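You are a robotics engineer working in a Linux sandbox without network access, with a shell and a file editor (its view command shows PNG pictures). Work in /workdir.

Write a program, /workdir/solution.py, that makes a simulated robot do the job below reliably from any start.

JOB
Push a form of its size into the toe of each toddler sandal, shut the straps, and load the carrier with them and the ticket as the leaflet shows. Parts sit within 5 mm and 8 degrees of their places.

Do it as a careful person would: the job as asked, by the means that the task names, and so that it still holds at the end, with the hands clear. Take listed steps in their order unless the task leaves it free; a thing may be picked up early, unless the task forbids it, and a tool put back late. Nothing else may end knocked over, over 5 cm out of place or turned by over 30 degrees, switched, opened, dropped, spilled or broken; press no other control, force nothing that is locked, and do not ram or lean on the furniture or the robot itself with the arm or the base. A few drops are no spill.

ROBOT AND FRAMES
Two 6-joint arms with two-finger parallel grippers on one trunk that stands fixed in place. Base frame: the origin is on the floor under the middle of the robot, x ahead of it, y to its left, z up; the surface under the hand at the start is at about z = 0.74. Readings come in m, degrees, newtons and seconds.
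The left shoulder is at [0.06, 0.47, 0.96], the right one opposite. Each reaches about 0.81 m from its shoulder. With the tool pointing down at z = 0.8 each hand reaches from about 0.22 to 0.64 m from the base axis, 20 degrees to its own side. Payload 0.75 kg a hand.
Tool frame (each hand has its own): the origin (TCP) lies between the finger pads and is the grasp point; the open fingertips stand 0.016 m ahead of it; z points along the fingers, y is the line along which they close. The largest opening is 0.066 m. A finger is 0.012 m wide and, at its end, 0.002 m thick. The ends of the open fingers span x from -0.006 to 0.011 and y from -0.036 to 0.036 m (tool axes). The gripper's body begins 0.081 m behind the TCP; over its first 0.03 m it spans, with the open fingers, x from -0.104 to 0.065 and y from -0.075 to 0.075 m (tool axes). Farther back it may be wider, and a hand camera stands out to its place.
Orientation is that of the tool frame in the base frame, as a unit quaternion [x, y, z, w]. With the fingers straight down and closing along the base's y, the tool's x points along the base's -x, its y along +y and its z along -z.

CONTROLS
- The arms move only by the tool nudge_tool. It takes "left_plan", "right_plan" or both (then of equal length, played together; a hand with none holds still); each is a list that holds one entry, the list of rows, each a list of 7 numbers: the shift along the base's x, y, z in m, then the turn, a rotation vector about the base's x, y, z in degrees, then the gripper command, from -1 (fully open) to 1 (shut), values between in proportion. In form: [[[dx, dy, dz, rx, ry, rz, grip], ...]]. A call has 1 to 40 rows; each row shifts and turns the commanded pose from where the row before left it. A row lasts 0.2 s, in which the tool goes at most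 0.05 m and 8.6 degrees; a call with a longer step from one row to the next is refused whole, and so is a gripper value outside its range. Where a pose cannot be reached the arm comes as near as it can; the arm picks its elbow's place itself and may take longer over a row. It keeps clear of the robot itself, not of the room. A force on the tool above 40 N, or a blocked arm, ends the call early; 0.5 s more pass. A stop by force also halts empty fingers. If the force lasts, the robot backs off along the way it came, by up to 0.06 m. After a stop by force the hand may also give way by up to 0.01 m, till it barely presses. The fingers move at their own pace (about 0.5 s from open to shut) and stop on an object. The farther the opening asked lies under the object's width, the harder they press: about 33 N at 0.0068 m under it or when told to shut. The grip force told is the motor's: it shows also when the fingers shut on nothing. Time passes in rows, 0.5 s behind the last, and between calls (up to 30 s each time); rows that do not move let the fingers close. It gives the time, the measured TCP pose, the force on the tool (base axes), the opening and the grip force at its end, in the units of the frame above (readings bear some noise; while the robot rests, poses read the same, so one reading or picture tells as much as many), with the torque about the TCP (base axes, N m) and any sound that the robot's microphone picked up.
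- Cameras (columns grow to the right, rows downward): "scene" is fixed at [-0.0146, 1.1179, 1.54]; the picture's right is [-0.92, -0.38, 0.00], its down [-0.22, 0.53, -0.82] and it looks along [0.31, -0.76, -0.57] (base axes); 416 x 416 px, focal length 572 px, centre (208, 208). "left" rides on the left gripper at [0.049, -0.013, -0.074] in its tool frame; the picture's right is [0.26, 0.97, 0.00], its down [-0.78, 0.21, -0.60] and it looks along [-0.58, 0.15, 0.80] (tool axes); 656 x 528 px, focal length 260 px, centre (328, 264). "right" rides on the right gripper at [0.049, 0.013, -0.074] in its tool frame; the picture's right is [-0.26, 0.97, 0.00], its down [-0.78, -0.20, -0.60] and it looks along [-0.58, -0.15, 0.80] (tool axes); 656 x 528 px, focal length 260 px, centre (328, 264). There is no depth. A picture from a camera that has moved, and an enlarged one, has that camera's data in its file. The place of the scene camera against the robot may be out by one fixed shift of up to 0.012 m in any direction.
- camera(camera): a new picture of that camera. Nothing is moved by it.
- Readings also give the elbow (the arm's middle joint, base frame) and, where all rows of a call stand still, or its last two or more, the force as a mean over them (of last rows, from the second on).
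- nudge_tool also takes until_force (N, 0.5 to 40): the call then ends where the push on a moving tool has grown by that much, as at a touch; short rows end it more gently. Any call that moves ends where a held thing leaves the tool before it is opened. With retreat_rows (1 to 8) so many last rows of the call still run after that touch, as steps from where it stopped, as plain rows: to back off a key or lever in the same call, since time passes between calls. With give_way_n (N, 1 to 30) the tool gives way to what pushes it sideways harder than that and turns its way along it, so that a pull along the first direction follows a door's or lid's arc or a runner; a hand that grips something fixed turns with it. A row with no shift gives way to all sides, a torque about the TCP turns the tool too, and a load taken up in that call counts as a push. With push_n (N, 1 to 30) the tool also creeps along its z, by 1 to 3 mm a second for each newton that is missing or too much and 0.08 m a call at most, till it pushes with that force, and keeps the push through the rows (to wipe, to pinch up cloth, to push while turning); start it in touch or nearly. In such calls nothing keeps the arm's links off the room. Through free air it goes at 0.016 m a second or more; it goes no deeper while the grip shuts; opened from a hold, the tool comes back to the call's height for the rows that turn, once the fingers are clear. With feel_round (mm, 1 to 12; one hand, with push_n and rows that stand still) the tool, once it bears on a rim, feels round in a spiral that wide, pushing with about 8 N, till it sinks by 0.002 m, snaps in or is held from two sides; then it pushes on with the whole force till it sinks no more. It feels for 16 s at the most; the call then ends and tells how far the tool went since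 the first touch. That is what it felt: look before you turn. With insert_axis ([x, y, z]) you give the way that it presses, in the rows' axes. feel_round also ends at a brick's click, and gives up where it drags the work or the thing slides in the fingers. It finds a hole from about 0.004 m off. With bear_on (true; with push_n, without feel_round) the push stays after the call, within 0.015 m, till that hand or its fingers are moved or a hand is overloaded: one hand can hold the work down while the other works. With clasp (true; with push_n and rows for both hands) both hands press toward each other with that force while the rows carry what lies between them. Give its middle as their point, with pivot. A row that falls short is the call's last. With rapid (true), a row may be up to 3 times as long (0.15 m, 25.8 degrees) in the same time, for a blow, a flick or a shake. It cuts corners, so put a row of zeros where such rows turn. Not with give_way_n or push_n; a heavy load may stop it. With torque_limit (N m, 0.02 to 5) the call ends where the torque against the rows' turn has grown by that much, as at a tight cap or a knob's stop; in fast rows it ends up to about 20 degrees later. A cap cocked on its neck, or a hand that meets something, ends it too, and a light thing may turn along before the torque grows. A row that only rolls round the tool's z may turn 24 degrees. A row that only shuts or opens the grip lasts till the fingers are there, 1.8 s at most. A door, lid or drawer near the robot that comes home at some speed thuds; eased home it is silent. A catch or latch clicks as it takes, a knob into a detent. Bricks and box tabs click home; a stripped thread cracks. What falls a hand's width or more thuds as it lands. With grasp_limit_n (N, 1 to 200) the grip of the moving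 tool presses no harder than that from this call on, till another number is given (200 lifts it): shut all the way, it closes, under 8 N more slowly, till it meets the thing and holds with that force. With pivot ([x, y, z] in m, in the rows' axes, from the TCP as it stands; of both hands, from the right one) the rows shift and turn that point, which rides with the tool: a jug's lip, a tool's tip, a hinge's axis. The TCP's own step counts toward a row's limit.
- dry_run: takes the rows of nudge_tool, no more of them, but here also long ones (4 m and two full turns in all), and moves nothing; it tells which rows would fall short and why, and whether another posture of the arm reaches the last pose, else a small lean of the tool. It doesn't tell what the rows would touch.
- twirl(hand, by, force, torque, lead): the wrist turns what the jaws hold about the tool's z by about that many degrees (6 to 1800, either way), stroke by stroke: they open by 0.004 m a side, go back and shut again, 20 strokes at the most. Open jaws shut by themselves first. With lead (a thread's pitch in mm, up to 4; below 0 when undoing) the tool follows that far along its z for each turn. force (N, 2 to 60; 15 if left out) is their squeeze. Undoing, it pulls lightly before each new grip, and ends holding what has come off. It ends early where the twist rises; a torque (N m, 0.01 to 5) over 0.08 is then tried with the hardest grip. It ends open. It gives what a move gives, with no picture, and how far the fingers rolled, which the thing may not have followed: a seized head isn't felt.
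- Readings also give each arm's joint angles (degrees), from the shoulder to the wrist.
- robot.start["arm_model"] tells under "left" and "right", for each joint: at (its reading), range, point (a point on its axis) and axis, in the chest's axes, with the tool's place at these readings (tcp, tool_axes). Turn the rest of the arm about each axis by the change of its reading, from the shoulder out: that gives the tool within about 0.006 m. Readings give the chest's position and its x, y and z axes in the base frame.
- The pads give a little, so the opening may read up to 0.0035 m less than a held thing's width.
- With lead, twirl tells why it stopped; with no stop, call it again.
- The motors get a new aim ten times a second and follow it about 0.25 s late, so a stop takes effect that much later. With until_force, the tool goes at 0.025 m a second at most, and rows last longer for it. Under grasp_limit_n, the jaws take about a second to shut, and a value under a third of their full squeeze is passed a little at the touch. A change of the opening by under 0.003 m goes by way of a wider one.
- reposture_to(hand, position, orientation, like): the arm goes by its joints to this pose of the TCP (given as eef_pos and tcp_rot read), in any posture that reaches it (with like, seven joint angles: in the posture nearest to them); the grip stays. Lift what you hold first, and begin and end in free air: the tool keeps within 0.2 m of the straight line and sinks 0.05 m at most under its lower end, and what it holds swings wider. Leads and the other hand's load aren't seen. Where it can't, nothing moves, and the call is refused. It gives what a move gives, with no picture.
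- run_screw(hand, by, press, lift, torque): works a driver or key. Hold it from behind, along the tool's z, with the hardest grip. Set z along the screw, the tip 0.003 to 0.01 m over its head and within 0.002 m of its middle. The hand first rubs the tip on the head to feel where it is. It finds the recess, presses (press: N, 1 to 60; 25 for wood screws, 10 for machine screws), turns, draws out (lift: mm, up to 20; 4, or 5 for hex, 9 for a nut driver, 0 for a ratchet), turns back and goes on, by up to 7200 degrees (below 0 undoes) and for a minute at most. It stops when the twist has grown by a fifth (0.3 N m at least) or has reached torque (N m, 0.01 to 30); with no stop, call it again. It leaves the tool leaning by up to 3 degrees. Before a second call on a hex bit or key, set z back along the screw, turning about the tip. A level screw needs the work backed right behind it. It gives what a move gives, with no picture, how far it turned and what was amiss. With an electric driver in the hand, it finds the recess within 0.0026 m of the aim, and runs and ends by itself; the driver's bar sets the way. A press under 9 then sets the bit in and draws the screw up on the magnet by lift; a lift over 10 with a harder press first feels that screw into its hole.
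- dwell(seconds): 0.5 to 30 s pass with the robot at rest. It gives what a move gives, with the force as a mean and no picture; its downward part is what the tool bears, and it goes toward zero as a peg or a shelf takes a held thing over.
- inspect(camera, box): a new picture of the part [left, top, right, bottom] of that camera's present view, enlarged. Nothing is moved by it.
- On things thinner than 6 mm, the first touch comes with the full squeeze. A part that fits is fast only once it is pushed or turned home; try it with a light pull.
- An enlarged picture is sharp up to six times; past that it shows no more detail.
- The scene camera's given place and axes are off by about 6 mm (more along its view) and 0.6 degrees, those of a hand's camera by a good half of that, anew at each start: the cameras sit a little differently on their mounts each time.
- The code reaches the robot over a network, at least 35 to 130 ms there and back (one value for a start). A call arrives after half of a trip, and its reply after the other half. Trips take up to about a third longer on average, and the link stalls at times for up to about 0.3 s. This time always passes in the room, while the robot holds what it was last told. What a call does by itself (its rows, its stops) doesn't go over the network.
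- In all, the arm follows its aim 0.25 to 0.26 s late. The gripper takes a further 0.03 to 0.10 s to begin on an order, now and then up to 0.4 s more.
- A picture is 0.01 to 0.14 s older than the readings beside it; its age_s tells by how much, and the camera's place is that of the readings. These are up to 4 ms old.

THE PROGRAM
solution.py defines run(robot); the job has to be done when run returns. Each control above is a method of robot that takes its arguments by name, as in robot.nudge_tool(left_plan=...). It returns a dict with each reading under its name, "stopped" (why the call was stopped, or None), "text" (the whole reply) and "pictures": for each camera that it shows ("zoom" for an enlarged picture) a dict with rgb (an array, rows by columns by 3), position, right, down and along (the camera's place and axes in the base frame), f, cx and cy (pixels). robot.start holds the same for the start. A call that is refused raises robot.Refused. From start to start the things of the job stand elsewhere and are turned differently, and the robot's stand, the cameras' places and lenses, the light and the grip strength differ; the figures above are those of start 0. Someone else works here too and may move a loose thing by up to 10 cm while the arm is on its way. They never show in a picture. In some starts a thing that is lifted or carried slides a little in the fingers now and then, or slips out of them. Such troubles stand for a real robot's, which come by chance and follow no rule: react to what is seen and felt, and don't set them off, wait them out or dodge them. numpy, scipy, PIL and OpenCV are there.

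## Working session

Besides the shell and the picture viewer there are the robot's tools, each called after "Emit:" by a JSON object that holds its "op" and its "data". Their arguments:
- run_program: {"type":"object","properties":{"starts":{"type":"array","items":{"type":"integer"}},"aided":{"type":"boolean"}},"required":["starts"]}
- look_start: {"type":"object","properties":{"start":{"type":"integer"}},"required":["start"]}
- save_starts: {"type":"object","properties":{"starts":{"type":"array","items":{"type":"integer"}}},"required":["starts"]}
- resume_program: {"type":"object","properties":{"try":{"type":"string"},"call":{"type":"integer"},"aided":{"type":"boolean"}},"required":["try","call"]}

Start 0 reads:
time: 0.0
left_eef_pos: [0.3705, 0.1949, 1.0287]
left_tcp_rot: [0.001, 1.0, 0.004, -0.003]
left_force: [-0.3, 0.2, -0.8]
left_ft_torque: [0.01, 0.02, 0.01]
left_opening: 0.0663
left_gripper_force: 0.1
left_joint angles: [41.6, 11.4, 0.0, 81.4, 0.0, 88.0, 41.5]
left_elbow: [0.1506, 0.3913, 1.2437]
right_eef_pos: [0.3373, -0.1091, 1.0371]
right_tcp_rot: [0.0, 1.0, -0.005, -0.003]
right_force: [0.2, -0.4, 0.5]
right_ft_torque: [0.0, 0.03, -0.03]
right_opening: 0.0659
right_gripper_force: 0.0
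right_joint angles: [52.4, 19.9, 0.0, 67.3, 0.0, 93.6, 52.3]
right_elbow: [0.1564, -0.3433, 1.2239]
chest position: [-0.0001, -0.0, 0.96]
chest axes: [[1.0, -0.0002, 0.0], [0.0002, 1.0, 0.0], [0.0, 0.0, 1.0]]
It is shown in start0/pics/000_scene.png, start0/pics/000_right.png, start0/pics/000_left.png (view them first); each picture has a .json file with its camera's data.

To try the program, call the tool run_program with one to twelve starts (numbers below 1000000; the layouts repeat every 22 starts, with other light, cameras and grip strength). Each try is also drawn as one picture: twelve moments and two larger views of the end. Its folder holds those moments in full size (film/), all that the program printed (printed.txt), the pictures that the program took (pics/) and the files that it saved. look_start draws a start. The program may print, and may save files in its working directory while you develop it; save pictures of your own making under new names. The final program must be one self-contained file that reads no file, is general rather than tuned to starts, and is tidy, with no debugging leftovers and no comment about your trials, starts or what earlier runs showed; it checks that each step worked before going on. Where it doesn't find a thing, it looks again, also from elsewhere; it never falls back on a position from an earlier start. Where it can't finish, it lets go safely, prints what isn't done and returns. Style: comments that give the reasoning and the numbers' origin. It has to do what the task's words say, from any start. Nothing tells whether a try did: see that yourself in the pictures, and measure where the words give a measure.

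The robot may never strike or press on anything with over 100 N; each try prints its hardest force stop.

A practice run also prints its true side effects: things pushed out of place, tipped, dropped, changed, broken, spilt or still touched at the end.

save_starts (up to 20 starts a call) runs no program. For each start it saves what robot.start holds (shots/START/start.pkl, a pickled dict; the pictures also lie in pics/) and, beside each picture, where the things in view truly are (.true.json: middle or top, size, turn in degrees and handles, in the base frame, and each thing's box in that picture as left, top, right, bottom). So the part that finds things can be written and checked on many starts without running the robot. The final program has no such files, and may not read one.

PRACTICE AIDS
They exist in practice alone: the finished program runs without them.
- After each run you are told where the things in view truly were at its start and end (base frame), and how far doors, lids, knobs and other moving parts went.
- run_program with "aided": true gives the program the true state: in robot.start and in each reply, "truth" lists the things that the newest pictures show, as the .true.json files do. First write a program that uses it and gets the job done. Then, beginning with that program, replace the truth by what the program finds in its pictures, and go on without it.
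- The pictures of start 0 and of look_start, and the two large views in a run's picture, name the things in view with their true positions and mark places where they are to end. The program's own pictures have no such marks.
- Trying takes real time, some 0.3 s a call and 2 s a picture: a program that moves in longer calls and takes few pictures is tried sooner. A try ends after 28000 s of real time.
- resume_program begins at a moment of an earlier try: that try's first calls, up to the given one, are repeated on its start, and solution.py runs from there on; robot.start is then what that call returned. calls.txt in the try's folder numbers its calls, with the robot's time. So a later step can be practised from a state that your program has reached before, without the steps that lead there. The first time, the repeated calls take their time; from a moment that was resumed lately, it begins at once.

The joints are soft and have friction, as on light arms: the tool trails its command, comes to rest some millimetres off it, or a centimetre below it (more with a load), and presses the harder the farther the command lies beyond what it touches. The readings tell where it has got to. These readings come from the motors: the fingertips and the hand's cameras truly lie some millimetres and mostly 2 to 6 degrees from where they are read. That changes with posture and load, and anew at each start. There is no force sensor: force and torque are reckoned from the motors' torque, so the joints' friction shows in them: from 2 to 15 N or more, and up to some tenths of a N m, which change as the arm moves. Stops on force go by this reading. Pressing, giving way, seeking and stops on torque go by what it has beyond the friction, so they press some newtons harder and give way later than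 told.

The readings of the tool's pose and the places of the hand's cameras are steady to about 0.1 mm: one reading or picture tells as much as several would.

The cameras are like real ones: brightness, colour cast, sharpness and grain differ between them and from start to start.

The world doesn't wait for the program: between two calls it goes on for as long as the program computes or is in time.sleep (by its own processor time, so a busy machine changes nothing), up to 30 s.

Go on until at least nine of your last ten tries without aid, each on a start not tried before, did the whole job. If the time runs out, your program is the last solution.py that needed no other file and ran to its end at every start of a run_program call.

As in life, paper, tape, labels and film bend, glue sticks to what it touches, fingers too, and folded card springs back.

```bash
cd /workdir; ls -laR . | head -50; cat start0/pics/*.json; nproc; python3 -V; python3 -c "import cv2, scipy, numpy; print(cv2.__version__, scipy.__version__, numpy.__version__)"
```

```text
.:
total 16
drwxr-xr-x  4 agent agent 4096 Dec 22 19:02 .
drwxr-xr-x 22 root  root  4096 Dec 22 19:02 ..
drwxr-xr-x  2 agent agent 4096 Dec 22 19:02 pics
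drwxr-xr-x  3 agent agent 4096 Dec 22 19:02 start0

./pics:
total 8
drwxr-xr-x 2 agent agent 4096 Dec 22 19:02 .
drwxr-xr-x 4 agent agent 4096 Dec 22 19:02 ..

./start0:
total 12
drwxr-xr-x 3 agent agent 4096 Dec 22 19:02 .
drwxr-xr-x 4 agent agent 4096 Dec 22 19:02 ..
drwxr-xr-x 2 agent agent 4096 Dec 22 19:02 pics

./start0/pics:
total 1184
drwxr-xr-x 2 agent agent   4096 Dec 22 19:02 .
drwxr-xr-x 3 agent agent   4096 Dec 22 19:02 ..
-rw-r--r-- 1 agent agent    198 Jan  1  1970 000_left.json
-rw-r--r-- 1 agent agent 464130 Jan  1  1970 000_left.png
-rw-r--r-- 1 agent agent    201 Jan  1  1970 000_right.json
-rw-r--r-- 1 agent agent 427627 Jan  1  1970 000_right.png
-rw-r--r-- 1 agent agent    198 Jan  1  1970 000_scene.json
-rw-r--r-- 1 agent agent 291041 Jan  1  1970 000_scene.png
{"position": [0.3218, 0.1818, 1.1028], "right": [-0.2553, 0.9668, 0.0109], "down": [0.7819, 0.1998, 0.5906], "along": [0.5689, 0.1593, -0.8069], "f": 260.0, "cx": 328.0, "cy": 264.0, "age_s": 0.036}{"position": [0.2893, -0.0962, 1.1109], "right": [0.2548, 0.9669, -0.0127], "down": [0.7818, -0.1982, 0.5912], "along": [0.5692, -0.1606, -0.8064], "f": 260.0, "cx": 328.0, "cy": 264.0, "age_s": 0.021}{"position": [-0.0146, 1.1179, 1.54], "right": [-0.9239, -0.3826, 0.0], "down": [-0.2189, 0.5286, -0.8202], "along": [0.3138, -0.7578, -0.5721], "f": 571.5, "cx": 208.0, "cy": 208.0, "age_s": 0.031}2
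Python 3.13.15
4.12.0 1.16.1 2.3.5
```

View /workdir/start0/pics/000_scene.png

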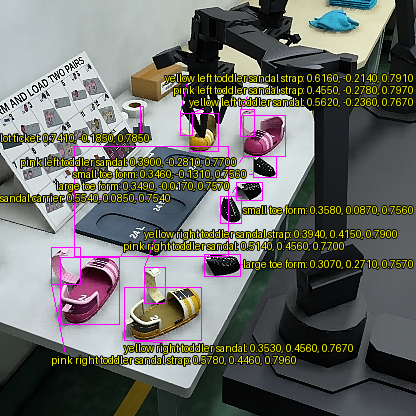

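View /workdir/start0/pics/000_right.png

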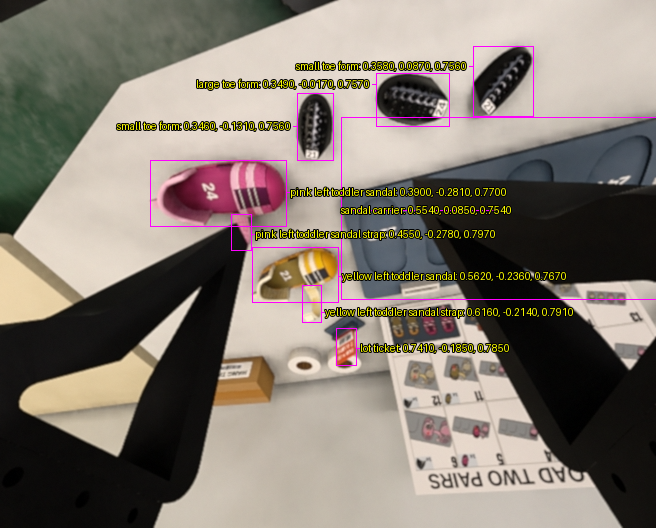

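View /workdir/start0/pics/000_left.png

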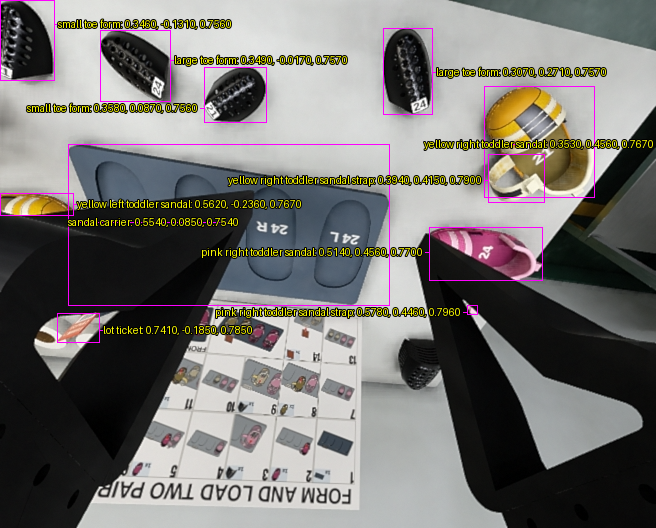

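Emit:
{"op": "save_starts", "data": {"starts": [0,1,2,3,4,5,6,7,8,9,10,11]}}

```text
shots/0: start.pkl, pics/000_scene.true.json, pics/000_right.true.json, pics/000_left.true.json
shots/1: start.pkl, pics/000_scene.true.json, pics/000_right.true.json, pics/000_left.true.json
shots/2: start.pkl, pics/000_scene.true.json, pics/000_right.true.json, pics/000_left.true.json
shots/3: start.pkl, pics/000_scene.true.json, pics/000_right.true.json, pics/000_left.true.json
shots/4: start.pkl, pics/000_scene.true.json, pics/000_right.true.json, pics/000_left.true.json
shots/5: start.pkl, pics/000_scene.true.json, pics/000_right.true.json, pics/000_left.true.json
shots/6: start.pkl, pics/000_scene.true.json, pics/000_right.true.json, pics/000_left.true.json
shots/7: start.pkl, pics/000_scene.true.json, pics/000_right.true.json, pics/000_left.true.json
shots/8: start.pkl, pics/000_scene.true.json, pics/000_right.true.json, pics/000_left.true.json
shots/9: start.pkl, pics/000_scene.true.json, pics/000_right.true.json, pics/000_left.true.json
shots/10: start.pkl, pics/000_scene.true.json, pics/000_right.true.json, pics/000_left.true.json
shots/11: start.pkl, pics/000_scene.true.json, pics/000_right.true.json, pics/000_left.true.json
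```

Emit:
{"op": "look_start", "data": {"start": 1}}

```text
time: 0.0
left_eef_pos: [0.3289, 0.1321, 1.0575]
left_tcp_rot: [0.0, 1.0, 0.005, -0.004]
left_force: [0.0, 0.0, -0.4]
left_ft_torque: [0.02, -0.05, 0.02]
left_opening: 0.066
left_gripper_force: 0.1
left_joint angles: [51.5, 15.0, 0.0, 70.6, 0.0, 95.1, 51.4]
left_elbow: [0.1478, 0.3645, 1.2373]
right_eef_pos: [0.2771, -0.0846, 1.0733]
right_tcp_rot: [-0.001, 1.0, -0.005, -0.003]
right_force: [0.3, -0.4, 0.2]
right_ft_torque: [0.0, 0.0, 0.02]
right_opening: 0.0659
right_gripper_force: 0.1
right_joint angles: [60.6, 17.7, 0.0, 63.6, 0.1, 99.4, 60.4]
right_elbow: [0.1328, -0.3389, 1.2272]
chest position: [0.0, -0.0001, 0.9599]
chest axes: [[1.0, 0.0, 0.0], [0.0, 1.0, 0.0], [0.0, 0.0, 1.0]]
pictures: runs/002_start1/pics/000_scene.png, runs/002_start1/pics/000_right.png, runs/002_start1/pics/000_left.png
```

```bash
cd /workdir; ls -R shots/0; for f in shots/0/pics/*.true.json; do echo $f; cat $f; echo; done; python3 -c "
import pickle
d=pickle.load(open('shots/0/start.pkl','rb'))
for k,v in d.items():
    if k=='pictures':
        for c,p in v.items(): print(c,{a:(b if a!='rgb' else b.shape) for a,b in p.items()})
    else: print(k,repr(v))
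"
```

```text
shots/0:
pics
start.pkl

shots/0/pics:
000_left.json
000_left.png
000_left.true.json
000_right.json
000_right.png
000_right.true.json
000_scene.json
000_scene.png
000_scene.true.json
shots/0/pics/000_left.true.json
{"time_s": 0.0, "things": [{"name": "sandal carrier", "centre": [0.554, 0.085, 0.754], "size": [0.42, 0.216, 0.029], "yaw": -90.0, "tilt": 0, "foot_top_z": [0.74, 0.769], "box": [68, 144, 389, 305]}, {"name": "pink left toddler sandal", "centre": [0.39, -0.281, 0.77], "size": [0.076, 0.177, 0.059], "yaw": -10.0, "tilt": 0, "foot_top_z": [0.74, 0.799]}, {"name": "large toe form", "centre": [0.307, 0.271, 0.757], "size": [0.052, 0.075, 0.035], "yaw": 121.0, "tilt": 0, "foot_top_z": [0.74, 0.775], "box": [383, 28, 432, 114]}, {"name": "pink right toddler sandal", "centre": [0.514, 0.456, 0.77], "size": [0.076, 0.177, 0.059], "yaw": -176.0, "tilt": 0, "foot_top_z": [0.74, 0.799], "box": [429, 227, 542, 280]}, {"name": "large toe form", "centre": [0.349, -0.017, 0.757], "size": [0.052, 0.075, 0.035], "yaw": 155.0, "tilt": 0, "foot_top_z": [0.74, 0.775], "box": [100, 30, 170, 101]}, {"name": "yellow left toddler sandal", "centre": [0.562, -0.236, 0.767], "size": [0.068, 0.158, 0.053], "yaw": 8.0, "tilt": 0, "foot_top_z": [0.74, 0.793], "box": [0, 193, 73, 215]}, {"name": "small toe form", "centre": [0.358, 0.087, 0.756], "size": [0.047, 0.067, 0.031], "yaw": 38.0, "tilt": 0, "foot_top_z": [0.74, 0.771], "box": [204, 67, 266, 122]}, {"name": "yellow right toddler sandal", "centre": [0.353, 0.456, 0.767], "size": [0.068, 0.158, 0.053], "yaw": 149.0, "tilt": 0, "foot_top_z": [0.74, 0.793], "box": [484, 86, 594, 197]}, {"name": "small toe form", "centre": [0.346, -0.131, 0.756], "size": [0.047, 0.067, 0.031], "yaw": 69.0, "tilt": 0, "foot_top_z": [0.74, 0.771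], "box": [0, 0, 54, 80]}, {"name": "lot ticket", "centre": [0.741, -0.185, 0.785], "size": [0.054, 0.002, 0.075], "yaw": -58.0, "tilt": 0, "foot_top_z": [0.748, 0.823], "box": [57, 313, 99, 342]}, {"name": "pink left toddler sandal strap", "centre": [0.455, -0.278, 0.797], "handles": [[0.445, -0.276, 0.835]], "moves": "turns", "axis": [0.18, 0.98, 0.0], "pivot": [0.426, -0.281, 0.761], "now": 95.1, "shut_open": [0.0, 125.0]}, {"name": "yellow right toddler sandal strap", "centre": [0.394, 0.415, 0.79], "handles": [[0.387, 0.42, 0.825]], "moves": "turns", "axis": [0.52, 0.85, 0.0], "pivot": [0.377, 0.435, 0.759], "now": 95.1, "shut_open": [0.0, 125.0], "box": [488, 154, 544, 202]}, {"name": "yellow left toddler sandal strap", "centre": [0.616, -0.214, 0.791], "handles": [[0.607, -0.215, 0.825]], "moves": "turns", "axis": [-0.14, 0.99, 0.0], "pivot": [0.592, -0.225, 0.759], "now": 95.0, "shut_open": [0.0, 125.0]}, {"name": "pink right toddler sandal strap", "centre": [0.578, 0.446, 0.796], "handles": [[0.568, 0.445, 0.835]], "moves": "turns", "axis": [-0.08, 1.0, 0.0], "pivot": [0.549, 0.452, 0.761], "now": 95.1, "shut_open": [0.0, 125.0], "box": [467, 305, 477, 314]}]}
shots/0/pics/000_right.true.json
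{"time_s": 0.0, "things": [{"name": "sandal carrier", "centre": [0.554, 0.085, 0.754], "size": [0.42, 0.216, 0.029], "yaw": -90.0, "tilt": 0, "foot_top_z": [0.74, 0.769], "box": [341, 117, 656, 299]}, {"name": "pink left toddler sandal", "centre": [0.39, -0.281, 0.77], "size": [0.076, 0.177, 0.059], "yaw": -10.0, "tilt": 0, "foot_top_z": [0.74, 0.799], "box": [150, 160, 286, 226]}, {"name": "large toe form", "centre": [0.307, 0.271, 0.757], "size": [0.052, 0.075, 0.035], "yaw": 121.0, "tilt": 0, "foot_top_z": [0.74, 0.775]}, {"name": "pink right toddler sandal", "centre": [0.514, 0.456, 0.77], "size": [0.076, 0.177, 0.059], "yaw": -176.0, "tilt": 0, "foot_top_z": [0.74, 0.799]}, {"name": "large toe form", "centre": [0.349, -0.017, 0.757], "size": [0.052, 0.075, 0.035], "yaw": 155.0, "tilt": 0, "foot_top_z": [0.74, 0.775], "box": [376, 73, 449, 126]}, {"name": "yellow left toddler sandal", "centre": [0.562, -0.236, 0.767], "size": [0.068, 0.158, 0.053], "yaw": 8.0, "tilt": 0, "foot_top_z": [0.74, 0.793], "box": [252, 247, 338, 302]}, {"name": "small toe form", "centre": [0.358, 0.087, 0.756], "size": [0.047, 0.067, 0.031], "yaw": 38.0, "tilt": 0, "foot_top_z": [0.74, 0.771], "box": [473, 46, 533, 116]}, {"name": "yellow right toddler sandal", "centre": [0.353, 0.456, 0.767], "size": [0.068, 0.158, 0.053], "yaw": 149.0, "tilt": 0, "foot_top_z": [0.74, 0.793]}, {"name": "small toe form", "centre": [0.346, -0.131, 0.756], "size": [0.047, 0.067, 0.031], "yaw": 69.0, "tilt": 0, "foot_top_z": [0.74, 0.771], "box": [297, 93, 333, 160]}, {"name": "lot ticket", "centre": [0.741, -0.185, 0.785], "size": [0.054, 0.002, 0.075], "yaw": -58.0, "tilt": 0, "foot_top_z": [0.748, 0.823], "box": [336, 328, 356, 365]}, {"name": "pink left toddler sandal strap", "centre": [0.455, -0.278, 0.797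], "handles": [[0.445, -0.276, 0.835]], "moves": "turns", "axis": [0.18, 0.98, 0.0], "pivot": [0.426, -0.281, 0.761], "now": 95.1, "shut_open": [0.0, 125.0], "box": [231, 214, 251, 250]}, {"name": "yellow right toddler sandal strap", "centre": [0.394, 0.415, 0.79], "handles": [[0.387, 0.42, 0.825]], "moves": "turns", "axis": [0.52, 0.85, 0.0], "pivot": [0.377, 0.435, 0.759], "now": 95.1, "shut_open": [0.0, 125.0]}, {"name": "yellow left toddler sandal strap", "centre": [0.616, -0.214, 0.791], "handles": [[0.607, -0.215, 0.825]], "moves": "turns", "axis": [-0.14, 0.99, 0.0], "pivot": [0.592, -0.225, 0.759], "now": 95.0, "shut_open": [0.0, 125.0], "box": [302, 285, 321, 322]}, {"name": "pink right toddler sandal strap", "centre": [0.578, 0.446, 0.796], "handles": [[0.568, 0.445, 0.835]], "moves": "turns", "axis": [-0.08, 1.0, 0.0], "pivot": [0.549, 0.452, 0.761], "now": 95.1, "shut_open": [0.0, 125.0]}]}
shots/0/pics/000_scene.true.json
{"time_s": 0.0, "things": [{"name": "sandal carrier", "centre": [0.554, 0.085, 0.754], "size": [0.42, 0.216, 0.029], "yaw": -90.0, "tilt": 0, "foot_top_z": [0.74, 0.769], "box": [74, 146, 228, 256]}, {"name": "pink left toddler sandal", "centre": [0.39, -0.281, 0.77], "size": [0.076, 0.177, 0.059], "yaw": -10.0, "tilt": 0, "foot_top_z": [0.74, 0.799], "box": [243, 115, 285, 156]}, {"name": "large toe form", "centre": [0.307, 0.271, 0.757], "size": [0.052, 0.075, 0.035], "yaw": 121.0, "tilt": 0, "foot_top_z": [0.74, 0.775], "box": [204, 254, 240, 276]}, {"name": "pink right toddler sandal", "centre": [0.514, 0.456, 0.77], "size": [0.076, 0.177, 0.059], "yaw": -176.0, "tilt": 0, "foot_top_z": [0.74, 0.799], "box": [60, 257, 119, 324]}, {"name": "large toe form", "centre": [0.349, -0.017, 0.757], "size": [0.052, 0.075, 0.035], "yaw": 155.0, "tilt":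 0, "foot_top_z": [0.74, 0.775], "box": [236, 182, 262, 200]}, {"name": "yellow left toddler sandal", "centre": [0.562, -0.236, 0.767], "size": [0.068, 0.158, 0.053], "yaw": 8.0, "tilt": 0, "foot_top_z": [0.74, 0.793], "box": [189, 113, 218, 151]}, {"name": "small toe form", "centre": [0.358, 0.087, 0.756], "size": [0.047, 0.067, 0.031], "yaw": 38.0, "tilt": 0, "foot_top_z": [0.74, 0.771], "box": [220, 196, 241, 223]}, {"name": "yellow right toddler sandal", "centre": [0.353, 0.456, 0.767], "size": [0.068, 0.158, 0.053], "yaw": 149.0, "tilt": 0, "foot_top_z": [0.74, 0.793], "box": [124, 287, 201, 340]}, {"name": "small toe form", "centre": [0.346, -0.131, 0.756], "size": [0.047, 0.067, 0.031], "yaw": 69.0, "tilt": 0, "foot_top_z": [0.74, 0.771], "box": [253, 156, 276, 177]}, {"name": "lot ticket", "centre": [0.741, -0.185, 0.785], "size": [0.054, 0.002, 0.075], "yaw": -58.0, "tilt": 0, "foot_top_z": [0.748, 0.823], "box": [140, 106, 143, 132]}, {"name": "pink left toddler sandal strap", "centre": [0.455, -0.278, 0.797], "handles": [[0.445, -0.276, 0.835]], "moves": "turns", "axis": [0.18, 0.98, 0.0], "pivot": [0.426, -0.281, 0.761], "now": 95.1, "shut_open": [0.0, 125.0], "box": [240, 109, 254, 136]}, {"name": "yellow right toddler sandal strap", "centre": [0.394, 0.415, 0.79], "handles": [[0.387, 0.42, 0.825]], "moves": "turns", "axis": [0.52, 0.85, 0.0], "pivot": [0.377, 0.435, 0.759], "now": 95.1, "shut_open": [0.0, 125.0], "box": [144, 267, 165, 303]}, {"name": "yellow left toddler sandal strap", "centre": [0.616, -0.214, 0.791], "handles": [[0.607, -0.215, 0.825]], "moves": "turns", "axis": [-0.14, 0.99, 0.0], "pivot": [0.592, -0.225, 0.759], "now": 95.0, "shut_open": [0.0, 125.0], "box": [180, 113, 192, 135]}, {"name": "pink right toddler sandal strap", "centre": [0.578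, 0.446, 0.796], "handles": [[0.568, 0.445, 0.835]], "moves": "turns", "axis": [-0.08, 1.0, 0.0], "pivot": [0.549, 0.452, 0.761], "now": 95.1, "shut_open": [0.0, 125.0], "box": [51, 247, 80, 284]}]}
stopped None
text 'time: 0.0\nleft_eef_pos: [0.3705, 0.1949, 1.0287]\nleft_tcp_rot: [0.001, 1.0, 0.004, -0.003]\nleft_force: [-0.3, 0.2, -0.8]\nleft_ft_torque: [0.01, 0.02, 0.01]\nleft_opening: 0.0663\nleft_gripper_force: 0.1\nleft_joint angles: [41.6, 11.4, 0.0, 81.4, 0.0, 88.0, 41.5]\nleft_elbow: [0.1506, 0.3913, 1.2437]\nright_eef_pos: [0.3373, -0.1091, 1.0371]\nright_tcp_rot: [0.0, 1.0, -0.005, -0.003]\nright_force: [0.2, -0.4, 0.5]\nright_ft_torque: [0.0, 0.03, -0.03]\nright_opening: 0.0659\nright_gripper_force: 0.0\nright_joint angles: [52.4, 19.9, 0.0, 67.3, 0.0, 93.6, 52.3]\nright_elbow: [0.1564, -0.3433, 1.2239]\nchest position: [-0.0001, -0.0, 0.96]\nchest axes: [[1.0, -0.0002, 0.0], [0.0002, 1.0, 0.0], [0.0, 0.0, 1.0]]'
time 0.0
left_eef_pos [0.3705, 0.1949, 1.0287]
left_tcp_rot [0.001, 1.0, 0.004, -0.003]
left_force [-0.3, 0.2, -0.8]
left_ft_torque [0.01, 0.02, 0.01]
left_opening 0.0663
left_gripper_force 0.1
left_joint angles [41.6, 11.4, 0.0, 81.4, 0.0, 88.0, 41.5]
left_elbow [0.1506, 0.3913, 1.2437]
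right_eef_pos [0.3373, -0.1091, 1.0371]
right_tcp_rot [0.0, 1.0, -0.005, -0.003]
right_force [0.2, -0.4, 0.5]
right_ft_torque [0.0, 0.03, -0.03]
right_opening 0.0659
right_gripper_force 0.0
right_joint angles [52.4, 19.9, 0.0, 67.3, 0.0, 93.6, 52.3]
right_elbow [0.1564, -0.3433, 1.2239]
chest position [-0.0001, -0.0, 0.96]
chest axes [[1.0, -0.0002, 0.0], [0.0002, 1.0, 0.0], [0.0, 0.0, 1.0]]
scene {'position': array([-0.0146,  1.1179,  1.54  ]), 'right': array([-0.9239, -0.3826,  0.    ]), 'down': array([-0.2189,  0.5286, -0.8202]), 'along': array([ 0.3138, -0.7578, -0.5721]), 'f': 571.5, 'cx': 208.0, 'cy': 208.0, 'age_s': 0.031, 'rgb': (416, 416, 3)}
right {'position': array([ 0.2893, -0.0962,  1.1109]), 'right': array([ 0.2548,  0.9669, -0.0127]), 'down': array([ 0.7818, -0.1982,  0.5912]), 'along': array([ 0.5692, -0.1606, -0.8064]), 'f': 260.0, 'cx': 328.0, 'cy': 264.0, 'age_s': 0.021, 'rgb': (528, 656, 3)}
left {'position': array([0.3218, 0.1818, 1.1028]), 'right': array([-0.2553,  0.9668,  0.0109]), 'down': array([0.7819, 0.1998, 0.5906]), 'along': array([ 0.5689,  0.1593, -0.8069]), 'f': 260.0, 'cx': 328.0, 'cy': 264.0, 'age_s': 0.036, 'rgb': (528, 656, 3)}
arm_model {'left': {'at': [41.57, 11.36, 0.0, 81.36, -0.05, 87.98, 41.48], 'range': [[-175.0, 175.0], [-104.0, 70.0], [0.0, 0.0], [2.0, 178.0], [-175.0, 175.0], [-105.0, 126.0], [-175.0, 175.0]], 'point': [[0.06, 0.47, -0.048], [0.06, 0.47, 0.0], [0.06, 0.47, 0.0], [0.1479, 0.3921, 0.2824], [0.2973, 0.2595, 0.2729], [0.3721, 0.1932, 0.2682], [0.3712, 0.1941, 0.1634]], 'axis': [[0.0, 0.0, -1.0], [0.6636, 0.7481, 0.0], [0.0, 0.0, 0.0], [0.6636, 0.7481, 0.0], [-0.7473, 0.6628, 0.0474], [0.6636, 0.7481, 0.0009], [0.0086, -0.0087, 0.9999]], 'slides': [False, False, False, False, False, False, False], 'tcp': [0.3704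, 0.195, 0.0685], 'tool_axes': [[-1.0, 0.0009, 0.0078], [0.001, 1.0, 0.0087], [-0.0078, 0.0087, -0.9999]]}, 'right': {'at': [52.45, 19.88, 0.0, 67.26, 0.02, 93.63, 52.34], 'range': [[-175.0, 175.0], [-104.0, 70.0], [0.0, 0.0], [2.0, 178.0], [-175.0, 175.0], [-105.0, 126.0], [-175.0, 175.0]], 'point': [[0.06, -0.47, -0.0481], [0.06, -0.47, 0.0], [0.06, -0.47, 0.0], [0.1563, -0.3447, 0.2619], [0.278, -0.1864, 0.2719], [0.3389, -0.1072, 0.2769], [0.338, -0.1083, 0.1722]], 'axis': [[0.0, 0.0, 1.0], [-0.7928, 0.6095, 0.0], [0.0, 0.0, 0.0], [-0.7928, 0.6095, 0.0], [0.6087, 0.7918, 0.05], [-0.7928, 0.6095, 0.0004], [-0.0085, -0.0103, -0.9999]], 'slides': [False, False, False, False, False, False, False], 'tcp': [0.3373, -0.1093, 0.0772], 'tool_axes': [[-1.0, -0.001, 0.0077], [-0.0011, 0.9999, -0.0103], [-0.0077, -0.0103, -0.9999]]}}
```

```bash
cd /workdir; mkdir -p tmp; cat > mont.py <<'E'
import sys,cv2,numpy as np
def mont(files,out,cols=3,scale=1.0,label=True):
    ims=[cv2.imread(f) if isinstance(f,str) else f for f in files]
    h=max(i.shape[0] for i in ims); w=max(i.shape[1] for i in ims)
    rows=(len(ims)+cols-1)//cols
    M=np.zeros((rows*h,cols*w,3),np.uint8)
    for k,i in enumerate(ims):
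        r,c=divmod(k,cols); M[r*h:r*h+i.shape[0],c*w:c*w+i.shape[1]]=i
        if label and isinstance(files[k],str): cv2.putText(M,files[k][-28:],(c*w+3,r*h+14),0,0.45,(0,255,255),1)
    if scale!=1: M=cv2.resize(M,None,fx=scale,fy=scale,interpolation=cv2.INTER_AREA if scale<1 else cv2.INTER_CUBIC)
    cv2.imwrite(out,M)
if __name__=='__main__':
    mont(sys.argv[4:],sys.argv[1],int(sys.argv[2]),float(sys.argv[3]))
E
python3 mont.py tmp/m.png 4 1 $(for i in 0 1 2 3 4 5 6 7 8 9 10 11; do echo shots/$i/pics/000_scene.png; done)
```

```text
(no output)
```

View /workdir/tmp/m.png

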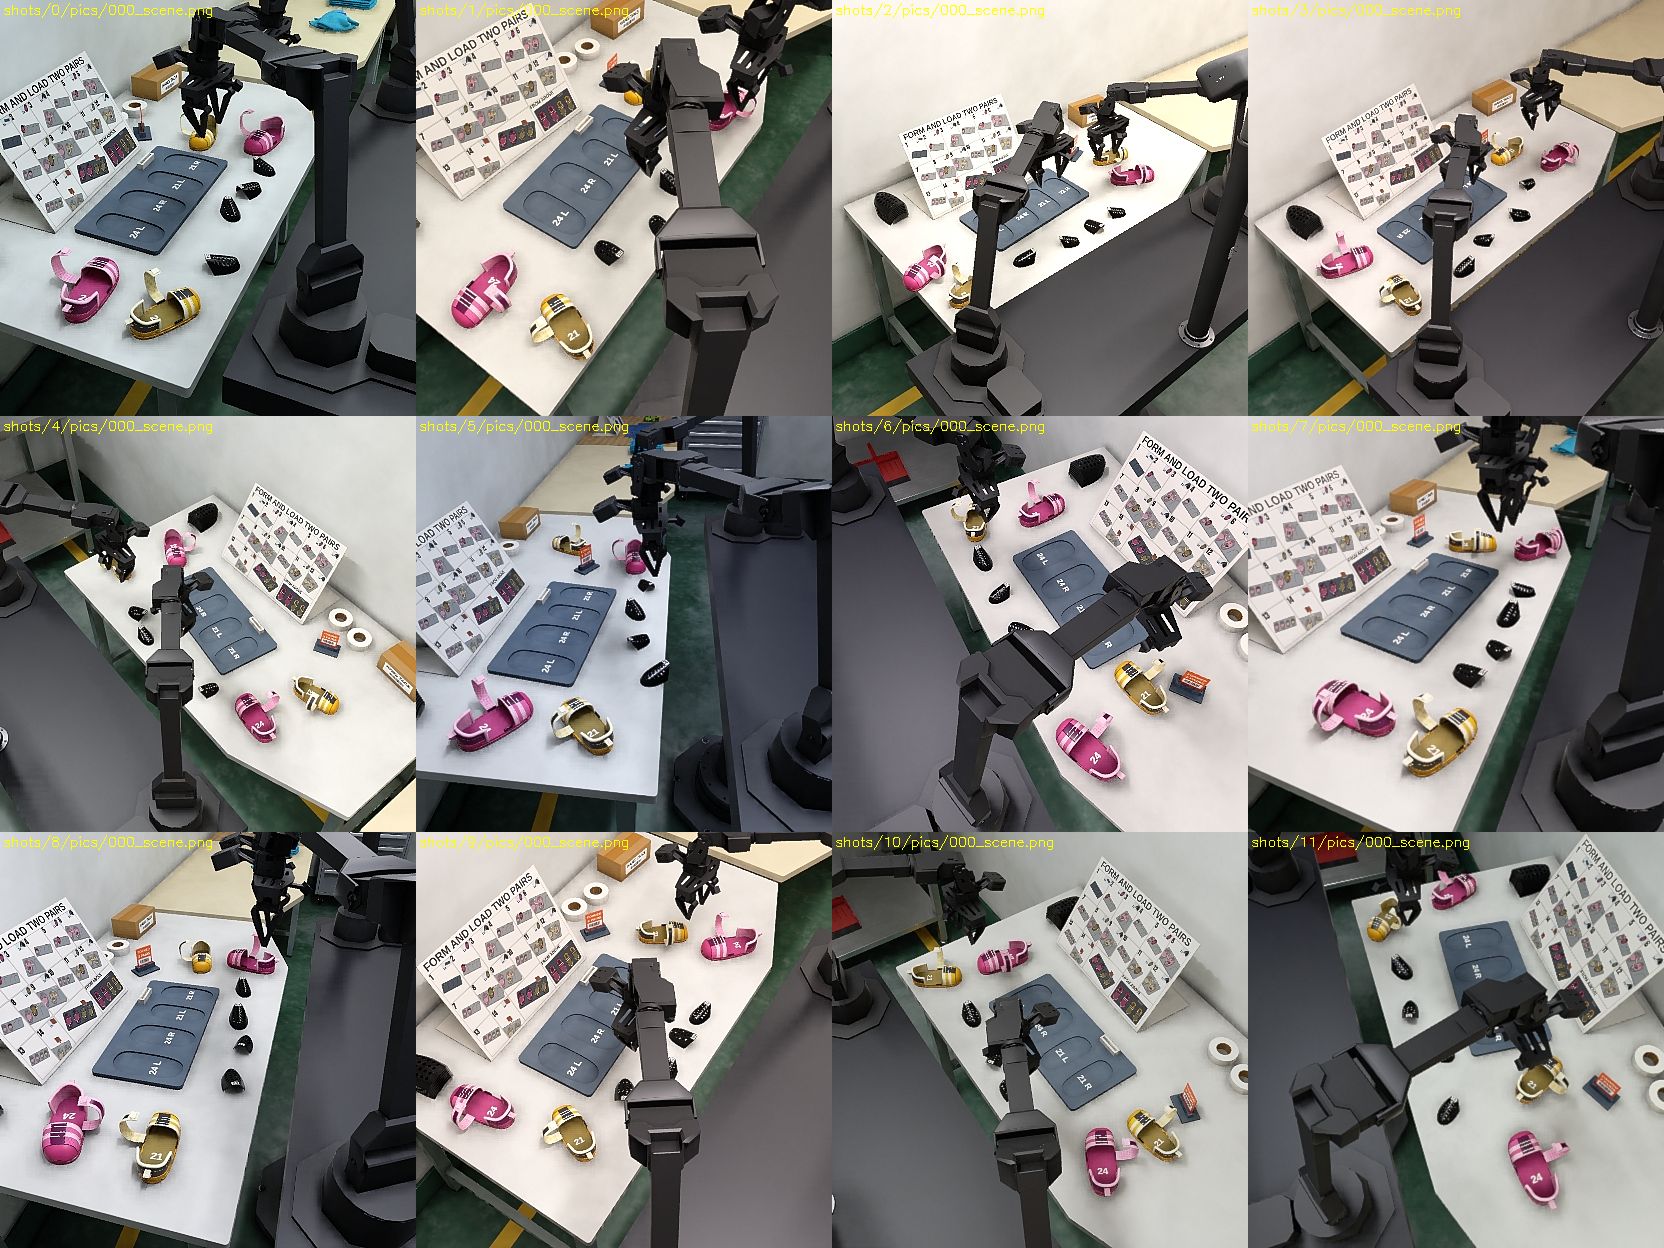

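Emit:
{"op": "save_starts", "data": {"starts": [12,13,14,15,16,17,18,19,20,21]}}

```text
shots/12: start.pkl, pics/000_scene.true.json, pics/000_right.true.json, pics/000_left.true.json
shots/13: start.pkl, pics/000_scene.true.json, pics/000_right.true.json, pics/000_left.true.json
shots/14: start.pkl, pics/000_scene.true.json, pics/000_right.true.json, pics/000_left.true.json
shots/15: start.pkl, pics/000_scene.true.json, pics/000_right.true.json, pics/000_left.true.json
shots/16: start.pkl, pics/000_scene.true.json, pics/000_right.true.json, pics/000_left.true.json
shots/17: start.pkl, pics/000_scene.true.json, pics/000_right.true.json, pics/000_left.true.json
shots/18: start.pkl, pics/000_scene.true.json, pics/000_right.true.json, pics/000_left.true.json
shots/19: start.pkl, pics/000_scene.true.json, pics/000_right.true.json, pics/000_left.true.json
shots/20: start.pkl, pics/000_scene.true.json, pics/000_right.true.json, pics/000_left.true.json
shots/21: start.pkl, pics/000_scene.true.json, pics/000_right.true.json, pics/000_left.true.json
```

```bash
cd /workdir; cat > tab.py <<'E'
import json,pickle
T={}
for s in range(22):
    d={}
    for c in ['scene','left','right']:
        for i,t in enumerate(json.load(open(f'shots/{s}/pics/000_{c}.true.json'))['things']):
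            d[(t['name'],tuple(t['centre']))]=t
    T[s]=list(d.values())
names=['sandal carrier','lot ticket','pink left toddler sandal','yellow left toddler sandal','pink right toddler sandal','yellow right toddler sandal','large toe form','small toe form']
for n in names:
    print(n)
    for s in T:
        print('  ',s,[(t['centre'],t['yaw']) for t in T[s] if t['name']==n])
print(set(t['name'] for s in T for t in T[s]))
print(set((t['name'],tuple(t.get('size',[]))) for s in T for t in T[s]))
E
python3 tab.py
```

```text
sandal carrier
   0 [([0.554, 0.085, 0.754], -90.0)]
   1 [([0.585, 0.023, 0.754], -87.0)]
   2 [([0.542, -0.053, 0.754], -85.0)]
   3 [([0.525, 0.01, 0.754], 93.0)]
   4 [([0.584, 0.013, 0.754], -98.0)]
   5 [([0.584, 0.02, 0.754], -97.0)]
   6 [([0.531, -0.095, 0.754], -88.0)]
   7 [([0.535, 0.038, 0.754], -96.0)]
   8 [([0.529, 0.026, 0.754], -88.0)]
   9 [([0.556, -0.055, 0.754], -87.0)]
   10 [([0.511, 0.13, 0.754], -90.0)]
   11 [([0.555, -0.009, 0.754], -95.0)]
   12 [([0.564, 0.116, 0.754], -83.0)]
   13 [([0.52, 0.017, 0.754], -88.0)]
   14 [([0.548, -0.05, 0.754], -86.0)]
   15 [([0.511, -0.07, 0.754], -90.0)]
   16 [([0.55, 0.006, 0.754], -93.0)]
   17 [([0.599, -0.161, 0.754], -90.0)]
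   18 [([0.536, 0.018, 0.754], -94.0)]
   19 [([0.5, 0.031, 0.754], -90.0)]
   20 [([0.462, 0.02, 0.754], 91.0)]
   21 [([0.523, 0.042, 0.754], -92.0)]
lot ticket
   0 [([0.741, -0.185, 0.785], -58.0)]
   1 [([0.737, -0.292, 0.785], -85.0)]
   2 [([0.676, -0.394, 0.785], -67.0)]
   3 [([0.667, -0.333, 0.785], -85.0)]
   4 [([0.782, -0.31, 0.785], -62.0)]
   5 [([0.575, -0.313, 0.785], -121.0)]
   6 [([0.616, -0.46, 0.785], -54.0)]
   7 [([0.699, -0.248, 0.785], -100.0)]
   8 [([0.689, -0.251, 0.785], -125.0)]
   9 [([0.744, -0.322, 0.785], -123.0)]
   10 [([0.649, -0.228, 0.785], -109.0)]
   11 [([0.697, -0.396, 0.785], -65.0)]
   12 [([0.727, -0.188, 0.785], -122.0)]
   13 [([0.731, -0.297, 0.785], -53.0)]
   14 [([0.74, -0.372, 0.785], -77.0)]
   15 [([0.674, -0.365, 0.785], -100.0)]
   16 [([0.731, -0.313, 0.785], -86.0)]
   17 [([0.699, -0.472, 0.785], -70.0)]
   18 [([0.669, -0.265, 0.785], -59.0)]
   19 [([0.738, -0.294, 0.785], -70.0)]
   20 [([0.685, -0.209, 0.785], -102.0)]
   21 [([0.736, -0.228, 0.785], -85.0)]
pink left toddler sandal
   0 [([0.39, -0.281, 0.77], -10.0)]
   1 [([0.402, -0.355, 0.77], 178.0)]
   2 [([0.431, -0.451, 0.77], 155.0)]
   3 [([0.432, -0.472, 0.77], -176.0)]
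   4 [([0.424, -0.366, 0.77], -9.0)]
   5 [([0.416, -0.379, 0.77], 7.0)]
   6 [([0.321, -0.478, 0.77], 19.0)]
   7 [([0.349, -0.32, 0.77], 149.0)]
   8 [([0.36, -0.358, 0.77], -102.0)]
   9 [([0.373, -0.481, 0.77], -42.0)]
   10 [([0.38, -0.233, 0.77], -31.0)]
   11 [([0.464, -0.516, 0.77], 2.0)]
   12 [([0.461, -0.386, 0.77], -11.0)]
   13 [([0.369, -0.416, 0.77], -124.0)]
   14 [([0.351, -0.372, 0.77], -75.0)]
   15 [([0.342, -0.389, 0.77], 180.0)]
   16 [([0.361, -0.325, 0.77], -72.0)]
   17 [([0.371, -0.422, 0.77], -63.0)]
   18 [([0.414, -0.309, 0.77], -175.0)]
   19 [([0.356, -0.306, 0.77], -5.0)]
   20 [([0.307, -0.331, 0.77], -13.0)]
   21 [([0.387, -0.305, 0.77], 122.0)]
yellow left toddler sandal
   0 [([0.562, -0.236, 0.767], 8.0)]
   1 [([0.63, -0.315, 0.767], -8.0)]
   2 [([0.573, -0.482, 0.767], 169.0)]
   3 [([0.579, -0.378, 0.767], 0.0)]
   4 [([0.618, -0.413, 0.767], -164.0)]
   5 [([0.661, -0.445, 0.767], -115.0)]
   6 [([0.509, -0.411, 0.767], 8.0)]
   7 [([0.538, -0.27, 0.767], 116.0)]
   8 [([0.529, -0.352, 0.767], 17.0)]
   9 [([0.571, -0.416, 0.767], 128.0)]
   10 [([0.526, -0.249, 0.767], 6.0)]
   11 [([0.557, -0.32, 0.767], -61.0)]
   12 [([0.602, -0.329, 0.767], 5.0)]
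   13 [([0.554, -0.373, 0.767], -173.0)]
   14 [([0.548, -0.391, 0.767], -24.0)]
   15 [([0.531, -0.382, 0.767], -159.0)]
   16 [([0.54, -0.345, 0.767], -19.0)]
   17 [([0.576, -0.504, 0.767], 19.0)]
   18 [([0.546, -0.315, 0.767], -5.0)]
   19 [([0.497, -0.379, 0.767], 15.0)]
   20 [([0.571, -0.292, 0.767], -171.0)]
   21 [([0.605, -0.405, 0.767], -141.0)]
pink right toddler sandal
   0 [([0.514, 0.456, 0.77], -176.0)]
   1 [([0.556, 0.408, 0.77], 1.0)]
   2 [([0.493, 0.367, 0.77], 19.0)]
   3 [([0.573, 0.38, 0.77], 162.0)]
   4 [([0.668, 0.358, 0.77], 152.0)]
   5 [([0.635, 0.368, 0.77], 139.0)]
   6 [([0.577, 0.229, 0.77], -84.0)]
   7 [([0.488, 0.417, 0.77], -98.0)]
   8 [([0.604, 0.385, 0.77], 19.0)]
   9 [([0.626, 0.308, 0.77], -84.0)]
   10 [([0.538, 0.462, 0.77], 79.0)]
   11 [([0.555, 0.345, 0.77], -69.0)]
   12 [([0.609, 0.451, 0.77], 150.0)]
   13 [([0.548, 0.344, 0.77], 140.0)]
   14 [([0.647, 0.292, 0.77], 24.0)]
   15 [([0.533, 0.277, 0.77], -56.0)]
   16 [([0.577, 0.38, 0.77], -167.0)]
   17 [([0.624, 0.173, 0.77], 50.0)]
   18 [([0.607, 0.342, 0.77], 6.0)]
   19 [([0.555, 0.353, 0.77], -117.0)]
   20 [([0.445, 0.305, 0.77], -103.0)]
   21 [([0.522, 0.375, 0.77], 72.0)]
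yellow right toddler sandal
   0 [([0.353, 0.456, 0.767], 149.0)]
   1 [([0.363, 0.376, 0.767], -111.0)]
   2 [([0.337, 0.32, 0.767], -171.0)]
   3 [([0.352, 0.333, 0.767], -102.0)]
   4 [([0.465, 0.413, 0.767], -15.0)]
   5 [([0.441, 0.355, 0.767], -136.0)]
   6 [([0.376, 0.281, 0.767], -28.0)]
   7 [([0.319, 0.426, 0.767], 160.0)]
   8 [([0.408, 0.395, 0.767], -174.0)]
   9 [([0.407, 0.248, 0.767], -118.0)]
   10 [([0.324, 0.512, 0.767], -121.0)]
   11 [([0.328, 0.304, 0.767], 136.0)]
   12 [([0.387, 0.469, 0.767], 2.0)]
   13 [([0.368, 0.413, 0.767], -31.0)]
   14 [([0.375, 0.304, 0.767], 94.0)]
   15 [([0.339, 0.338, 0.767], 1.0)]
   16 [([0.348, 0.372, 0.767], 137.0)]
   17 [([0.431, 0.215, 0.767], -14.0)]
   18 [([0.339, 0.261, 0.767], 163.0)]
   19 [([0.373, 0.396, 0.767], 159.0)]
   20 [([0.364, 0.457, 0.767], 87.0)]
   21 [([0.32, 0.411, 0.767], -126.0)]
large toe form
   0 [([0.307, 0.271, 0.757], 121.0), ([0.349, -0.017, 0.757], 155.0)]
   1 [([0.403, 0.188, 0.757], -93.0), ([0.385, -0.057, 0.757], 81.0)]
   2 [([0.343, 0.112, 0.757], -10.0), ([0.32, -0.16, 0.757], -83.0)]
   3 [([0.308, 0.138, 0.757], -2.0), ([0.338, -0.156, 0.757], 137.0)]
   4 [([0.389, 0.192, 0.757], 19.0), ([0.358, -0.082, 0.757], 40.0)]
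   5 [([0.318, 0.185, 0.757], -48.0), ([0.386, -0.069, 0.757], 34.0)]
   6 [([0.337, 0.14, 0.757], 180.0), ([0.327, -0.126, 0.757], 30.0)]
   7 [([0.338, 0.247, 0.757], -103.0), ([0.325, 0.029, 0.757], -4.0)]
   8 [([0.312, 0.182, 0.757], -159.0), ([0.344, -0.052, 0.757], 15.0)]
   9 [([0.374, 0.09, 0.757], -148.0), ([0.337, -0.127, 0.757], -91.0)]
   10 [([0.345, 0.327, 0.757], 169.0), ([0.308, 0.059, 0.757], 0.0)]
   11 [([0.33, 0.113, 0.757], -161.0), ([0.358, -0.172, 0.757], -137.0)]
   12 [([0.361, 0.292, 0.757], -51.0), ([0.563, -0.168, 0.757], -103.0)]
   13 [([0.321, 0.242, 0.757], -51.0), ([0.315, 0.006, 0.757], -35.0)]
   14 [([0.319, 0.124, 0.757], -60.0), ([0.308, -0.122, 0.757], -91.0)]
   15 [([0.351, 0.081, 0.757], -173.0), ([0.316, -0.094, 0.757], -162.0)]
   16 [([0.367, 0.199, 0.757], 179.0), ([0.353, -0.07, 0.757], -27.0)]
   17 [([0.39, 0.063, 0.757], 147.0), ([0.434, -0.217, 0.757], 20.0)]
   18 [([0.453, 0.391, 0.757], -149.0), ([0.341, 0.088, 0.757], -19.0)]
   19 [([0.279, 0.219, 0.757], -160.0), ([0.308, -0.065, 0.757], 73.0)]
   20 [([0.281, 0.313, 0.757], 17.0), ([0.283, 0.04, 0.757], 103.0)]
   21 [([0.328, 0.212, 0.757], -21.0), ([0.339, -0.045, 0.757], -153.0)]
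small toe form
   0 [([0.358, 0.087, 0.756], 38.0), ([0.346, -0.131, 0.756], 69.0)]
   1 [([0.345, 0.065, 0.756], -115.0), ([0.4, -0.165, 0.756], 86.0)]
   2 [([0.316, -0.049, 0.756], 147.0), ([0.324, -0.27, 0.756], 150.0)]
   3 [([0.346, 0.009, 0.756], -51.0), ([0.42, -0.294, 0.756], 173.0)]
   4 [([0.352, 0.091, 0.756], 176.0), ([0.384, -0.194, 0.756], -100.0)]
   5 [([0.365, 0.062, 0.756], 133.0), ([0.368, -0.215, 0.756], -143.0)]
   6 [([0.327, 0.007, 0.756], 102.0)]
   7 [([0.308, 0.151, 0.756], -121.0), ([0.322, -0.092, 0.756], 106.0)]
   8 [([0.311, 0.048, 0.756], 176.0), ([0.359, -0.205, 0.756], 21.0)]
   9 [([0.315, -0.011, 0.756], 9.0), ([0.333, -0.215, 0.756], -10.0)]
   10 [([0.326, 0.166, 0.756], -53.0), ([0.289, -0.05, 0.756], 23.0)]
   11 [([0.314, -0.028, 0.756], -16.0), ([0.326, -0.328, 0.756], 130.0)]
   12 [([0.372, 0.031, 0.756], -164.0), ([0.425, -0.183, 0.756], -6.0)]
   13 [([0.326, 0.124, 0.756], -54.0), ([0.353, -0.142, 0.756], -83.0)]
   14 [([0.361, 0.024, 0.756], 91.0), ([0.356, -0.251, 0.756], 34.0)]
   15 [([0.332, 0.183, 0.756], 57.0), ([0.309, -0.188, 0.756], -76.0)]
   16 [([0.37, 0.032, 0.756], 117.0), ([0.304, -0.175, 0.756], -55.0)]
   17 [([0.342, -0.066, 0.756], -4.0), ([0.339, -0.286, 0.756], -75.0)]
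   18 [([0.445, 0.3, 0.756], -88.0), ([0.357, -0.124, 0.756], 155.0)]
   19 [([0.337, 0.029, 0.756], 154.0), ([0.483, -0.236, 0.756], -81.0)]
   20 [([0.286, 0.152, 0.756], 144.0), ([0.274, -0.098, 0.756], 16.0)]
   21 [([0.308, 0.099, 0.756], 122.0), ([0.316, -0.164, 0.756], 163.0)]
{'sandal carrier', 'yellow left toddler sandal strap', 'pink left toddler sandal', 'pink left toddler sandal strap', 'yellow right toddler sandal strap', 'ticket stand', 'lot ticket', 'pink right toddler sandal', 'yellow left toddler sandal', 'yellow right toddler sandal', 'leaflet', 'large toe form', 'small toe form', 'roll of size stickers', 'pink right toddler sandal strap'}
{('roll of size stickers', (0.078, 0.078, 0.027)), ('pink right toddler sandal strap', ()), ('pink left toddler sandal strap', ()), ('leaflet', (0.42, 0.193, 0.265)), ('pink left toddler sandal', (0.076, 0.177, 0.059)), ('yellow left toddler sandal strap', ()), ('sandal carrier', (0.42, 0.216, 0.029)), ('yellow left toddler sandal', (0.068, 0.158, 0.053)), ('lot ticket', (0.054, 0.002, 0.075)), ('ticket stand', (0.08, 0.05, 0.024)), ('yellow right toddler sandal strap', ()), ('pink right toddler sandal', (0.076, 0.177, 0.059)), ('large toe form', (0.052, 0.075, 0.035)), ('yellow right toddler sandal', (0.068, 0.158, 0.053)), ('small toe form', (0.047, 0.067, 0.031))}
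```

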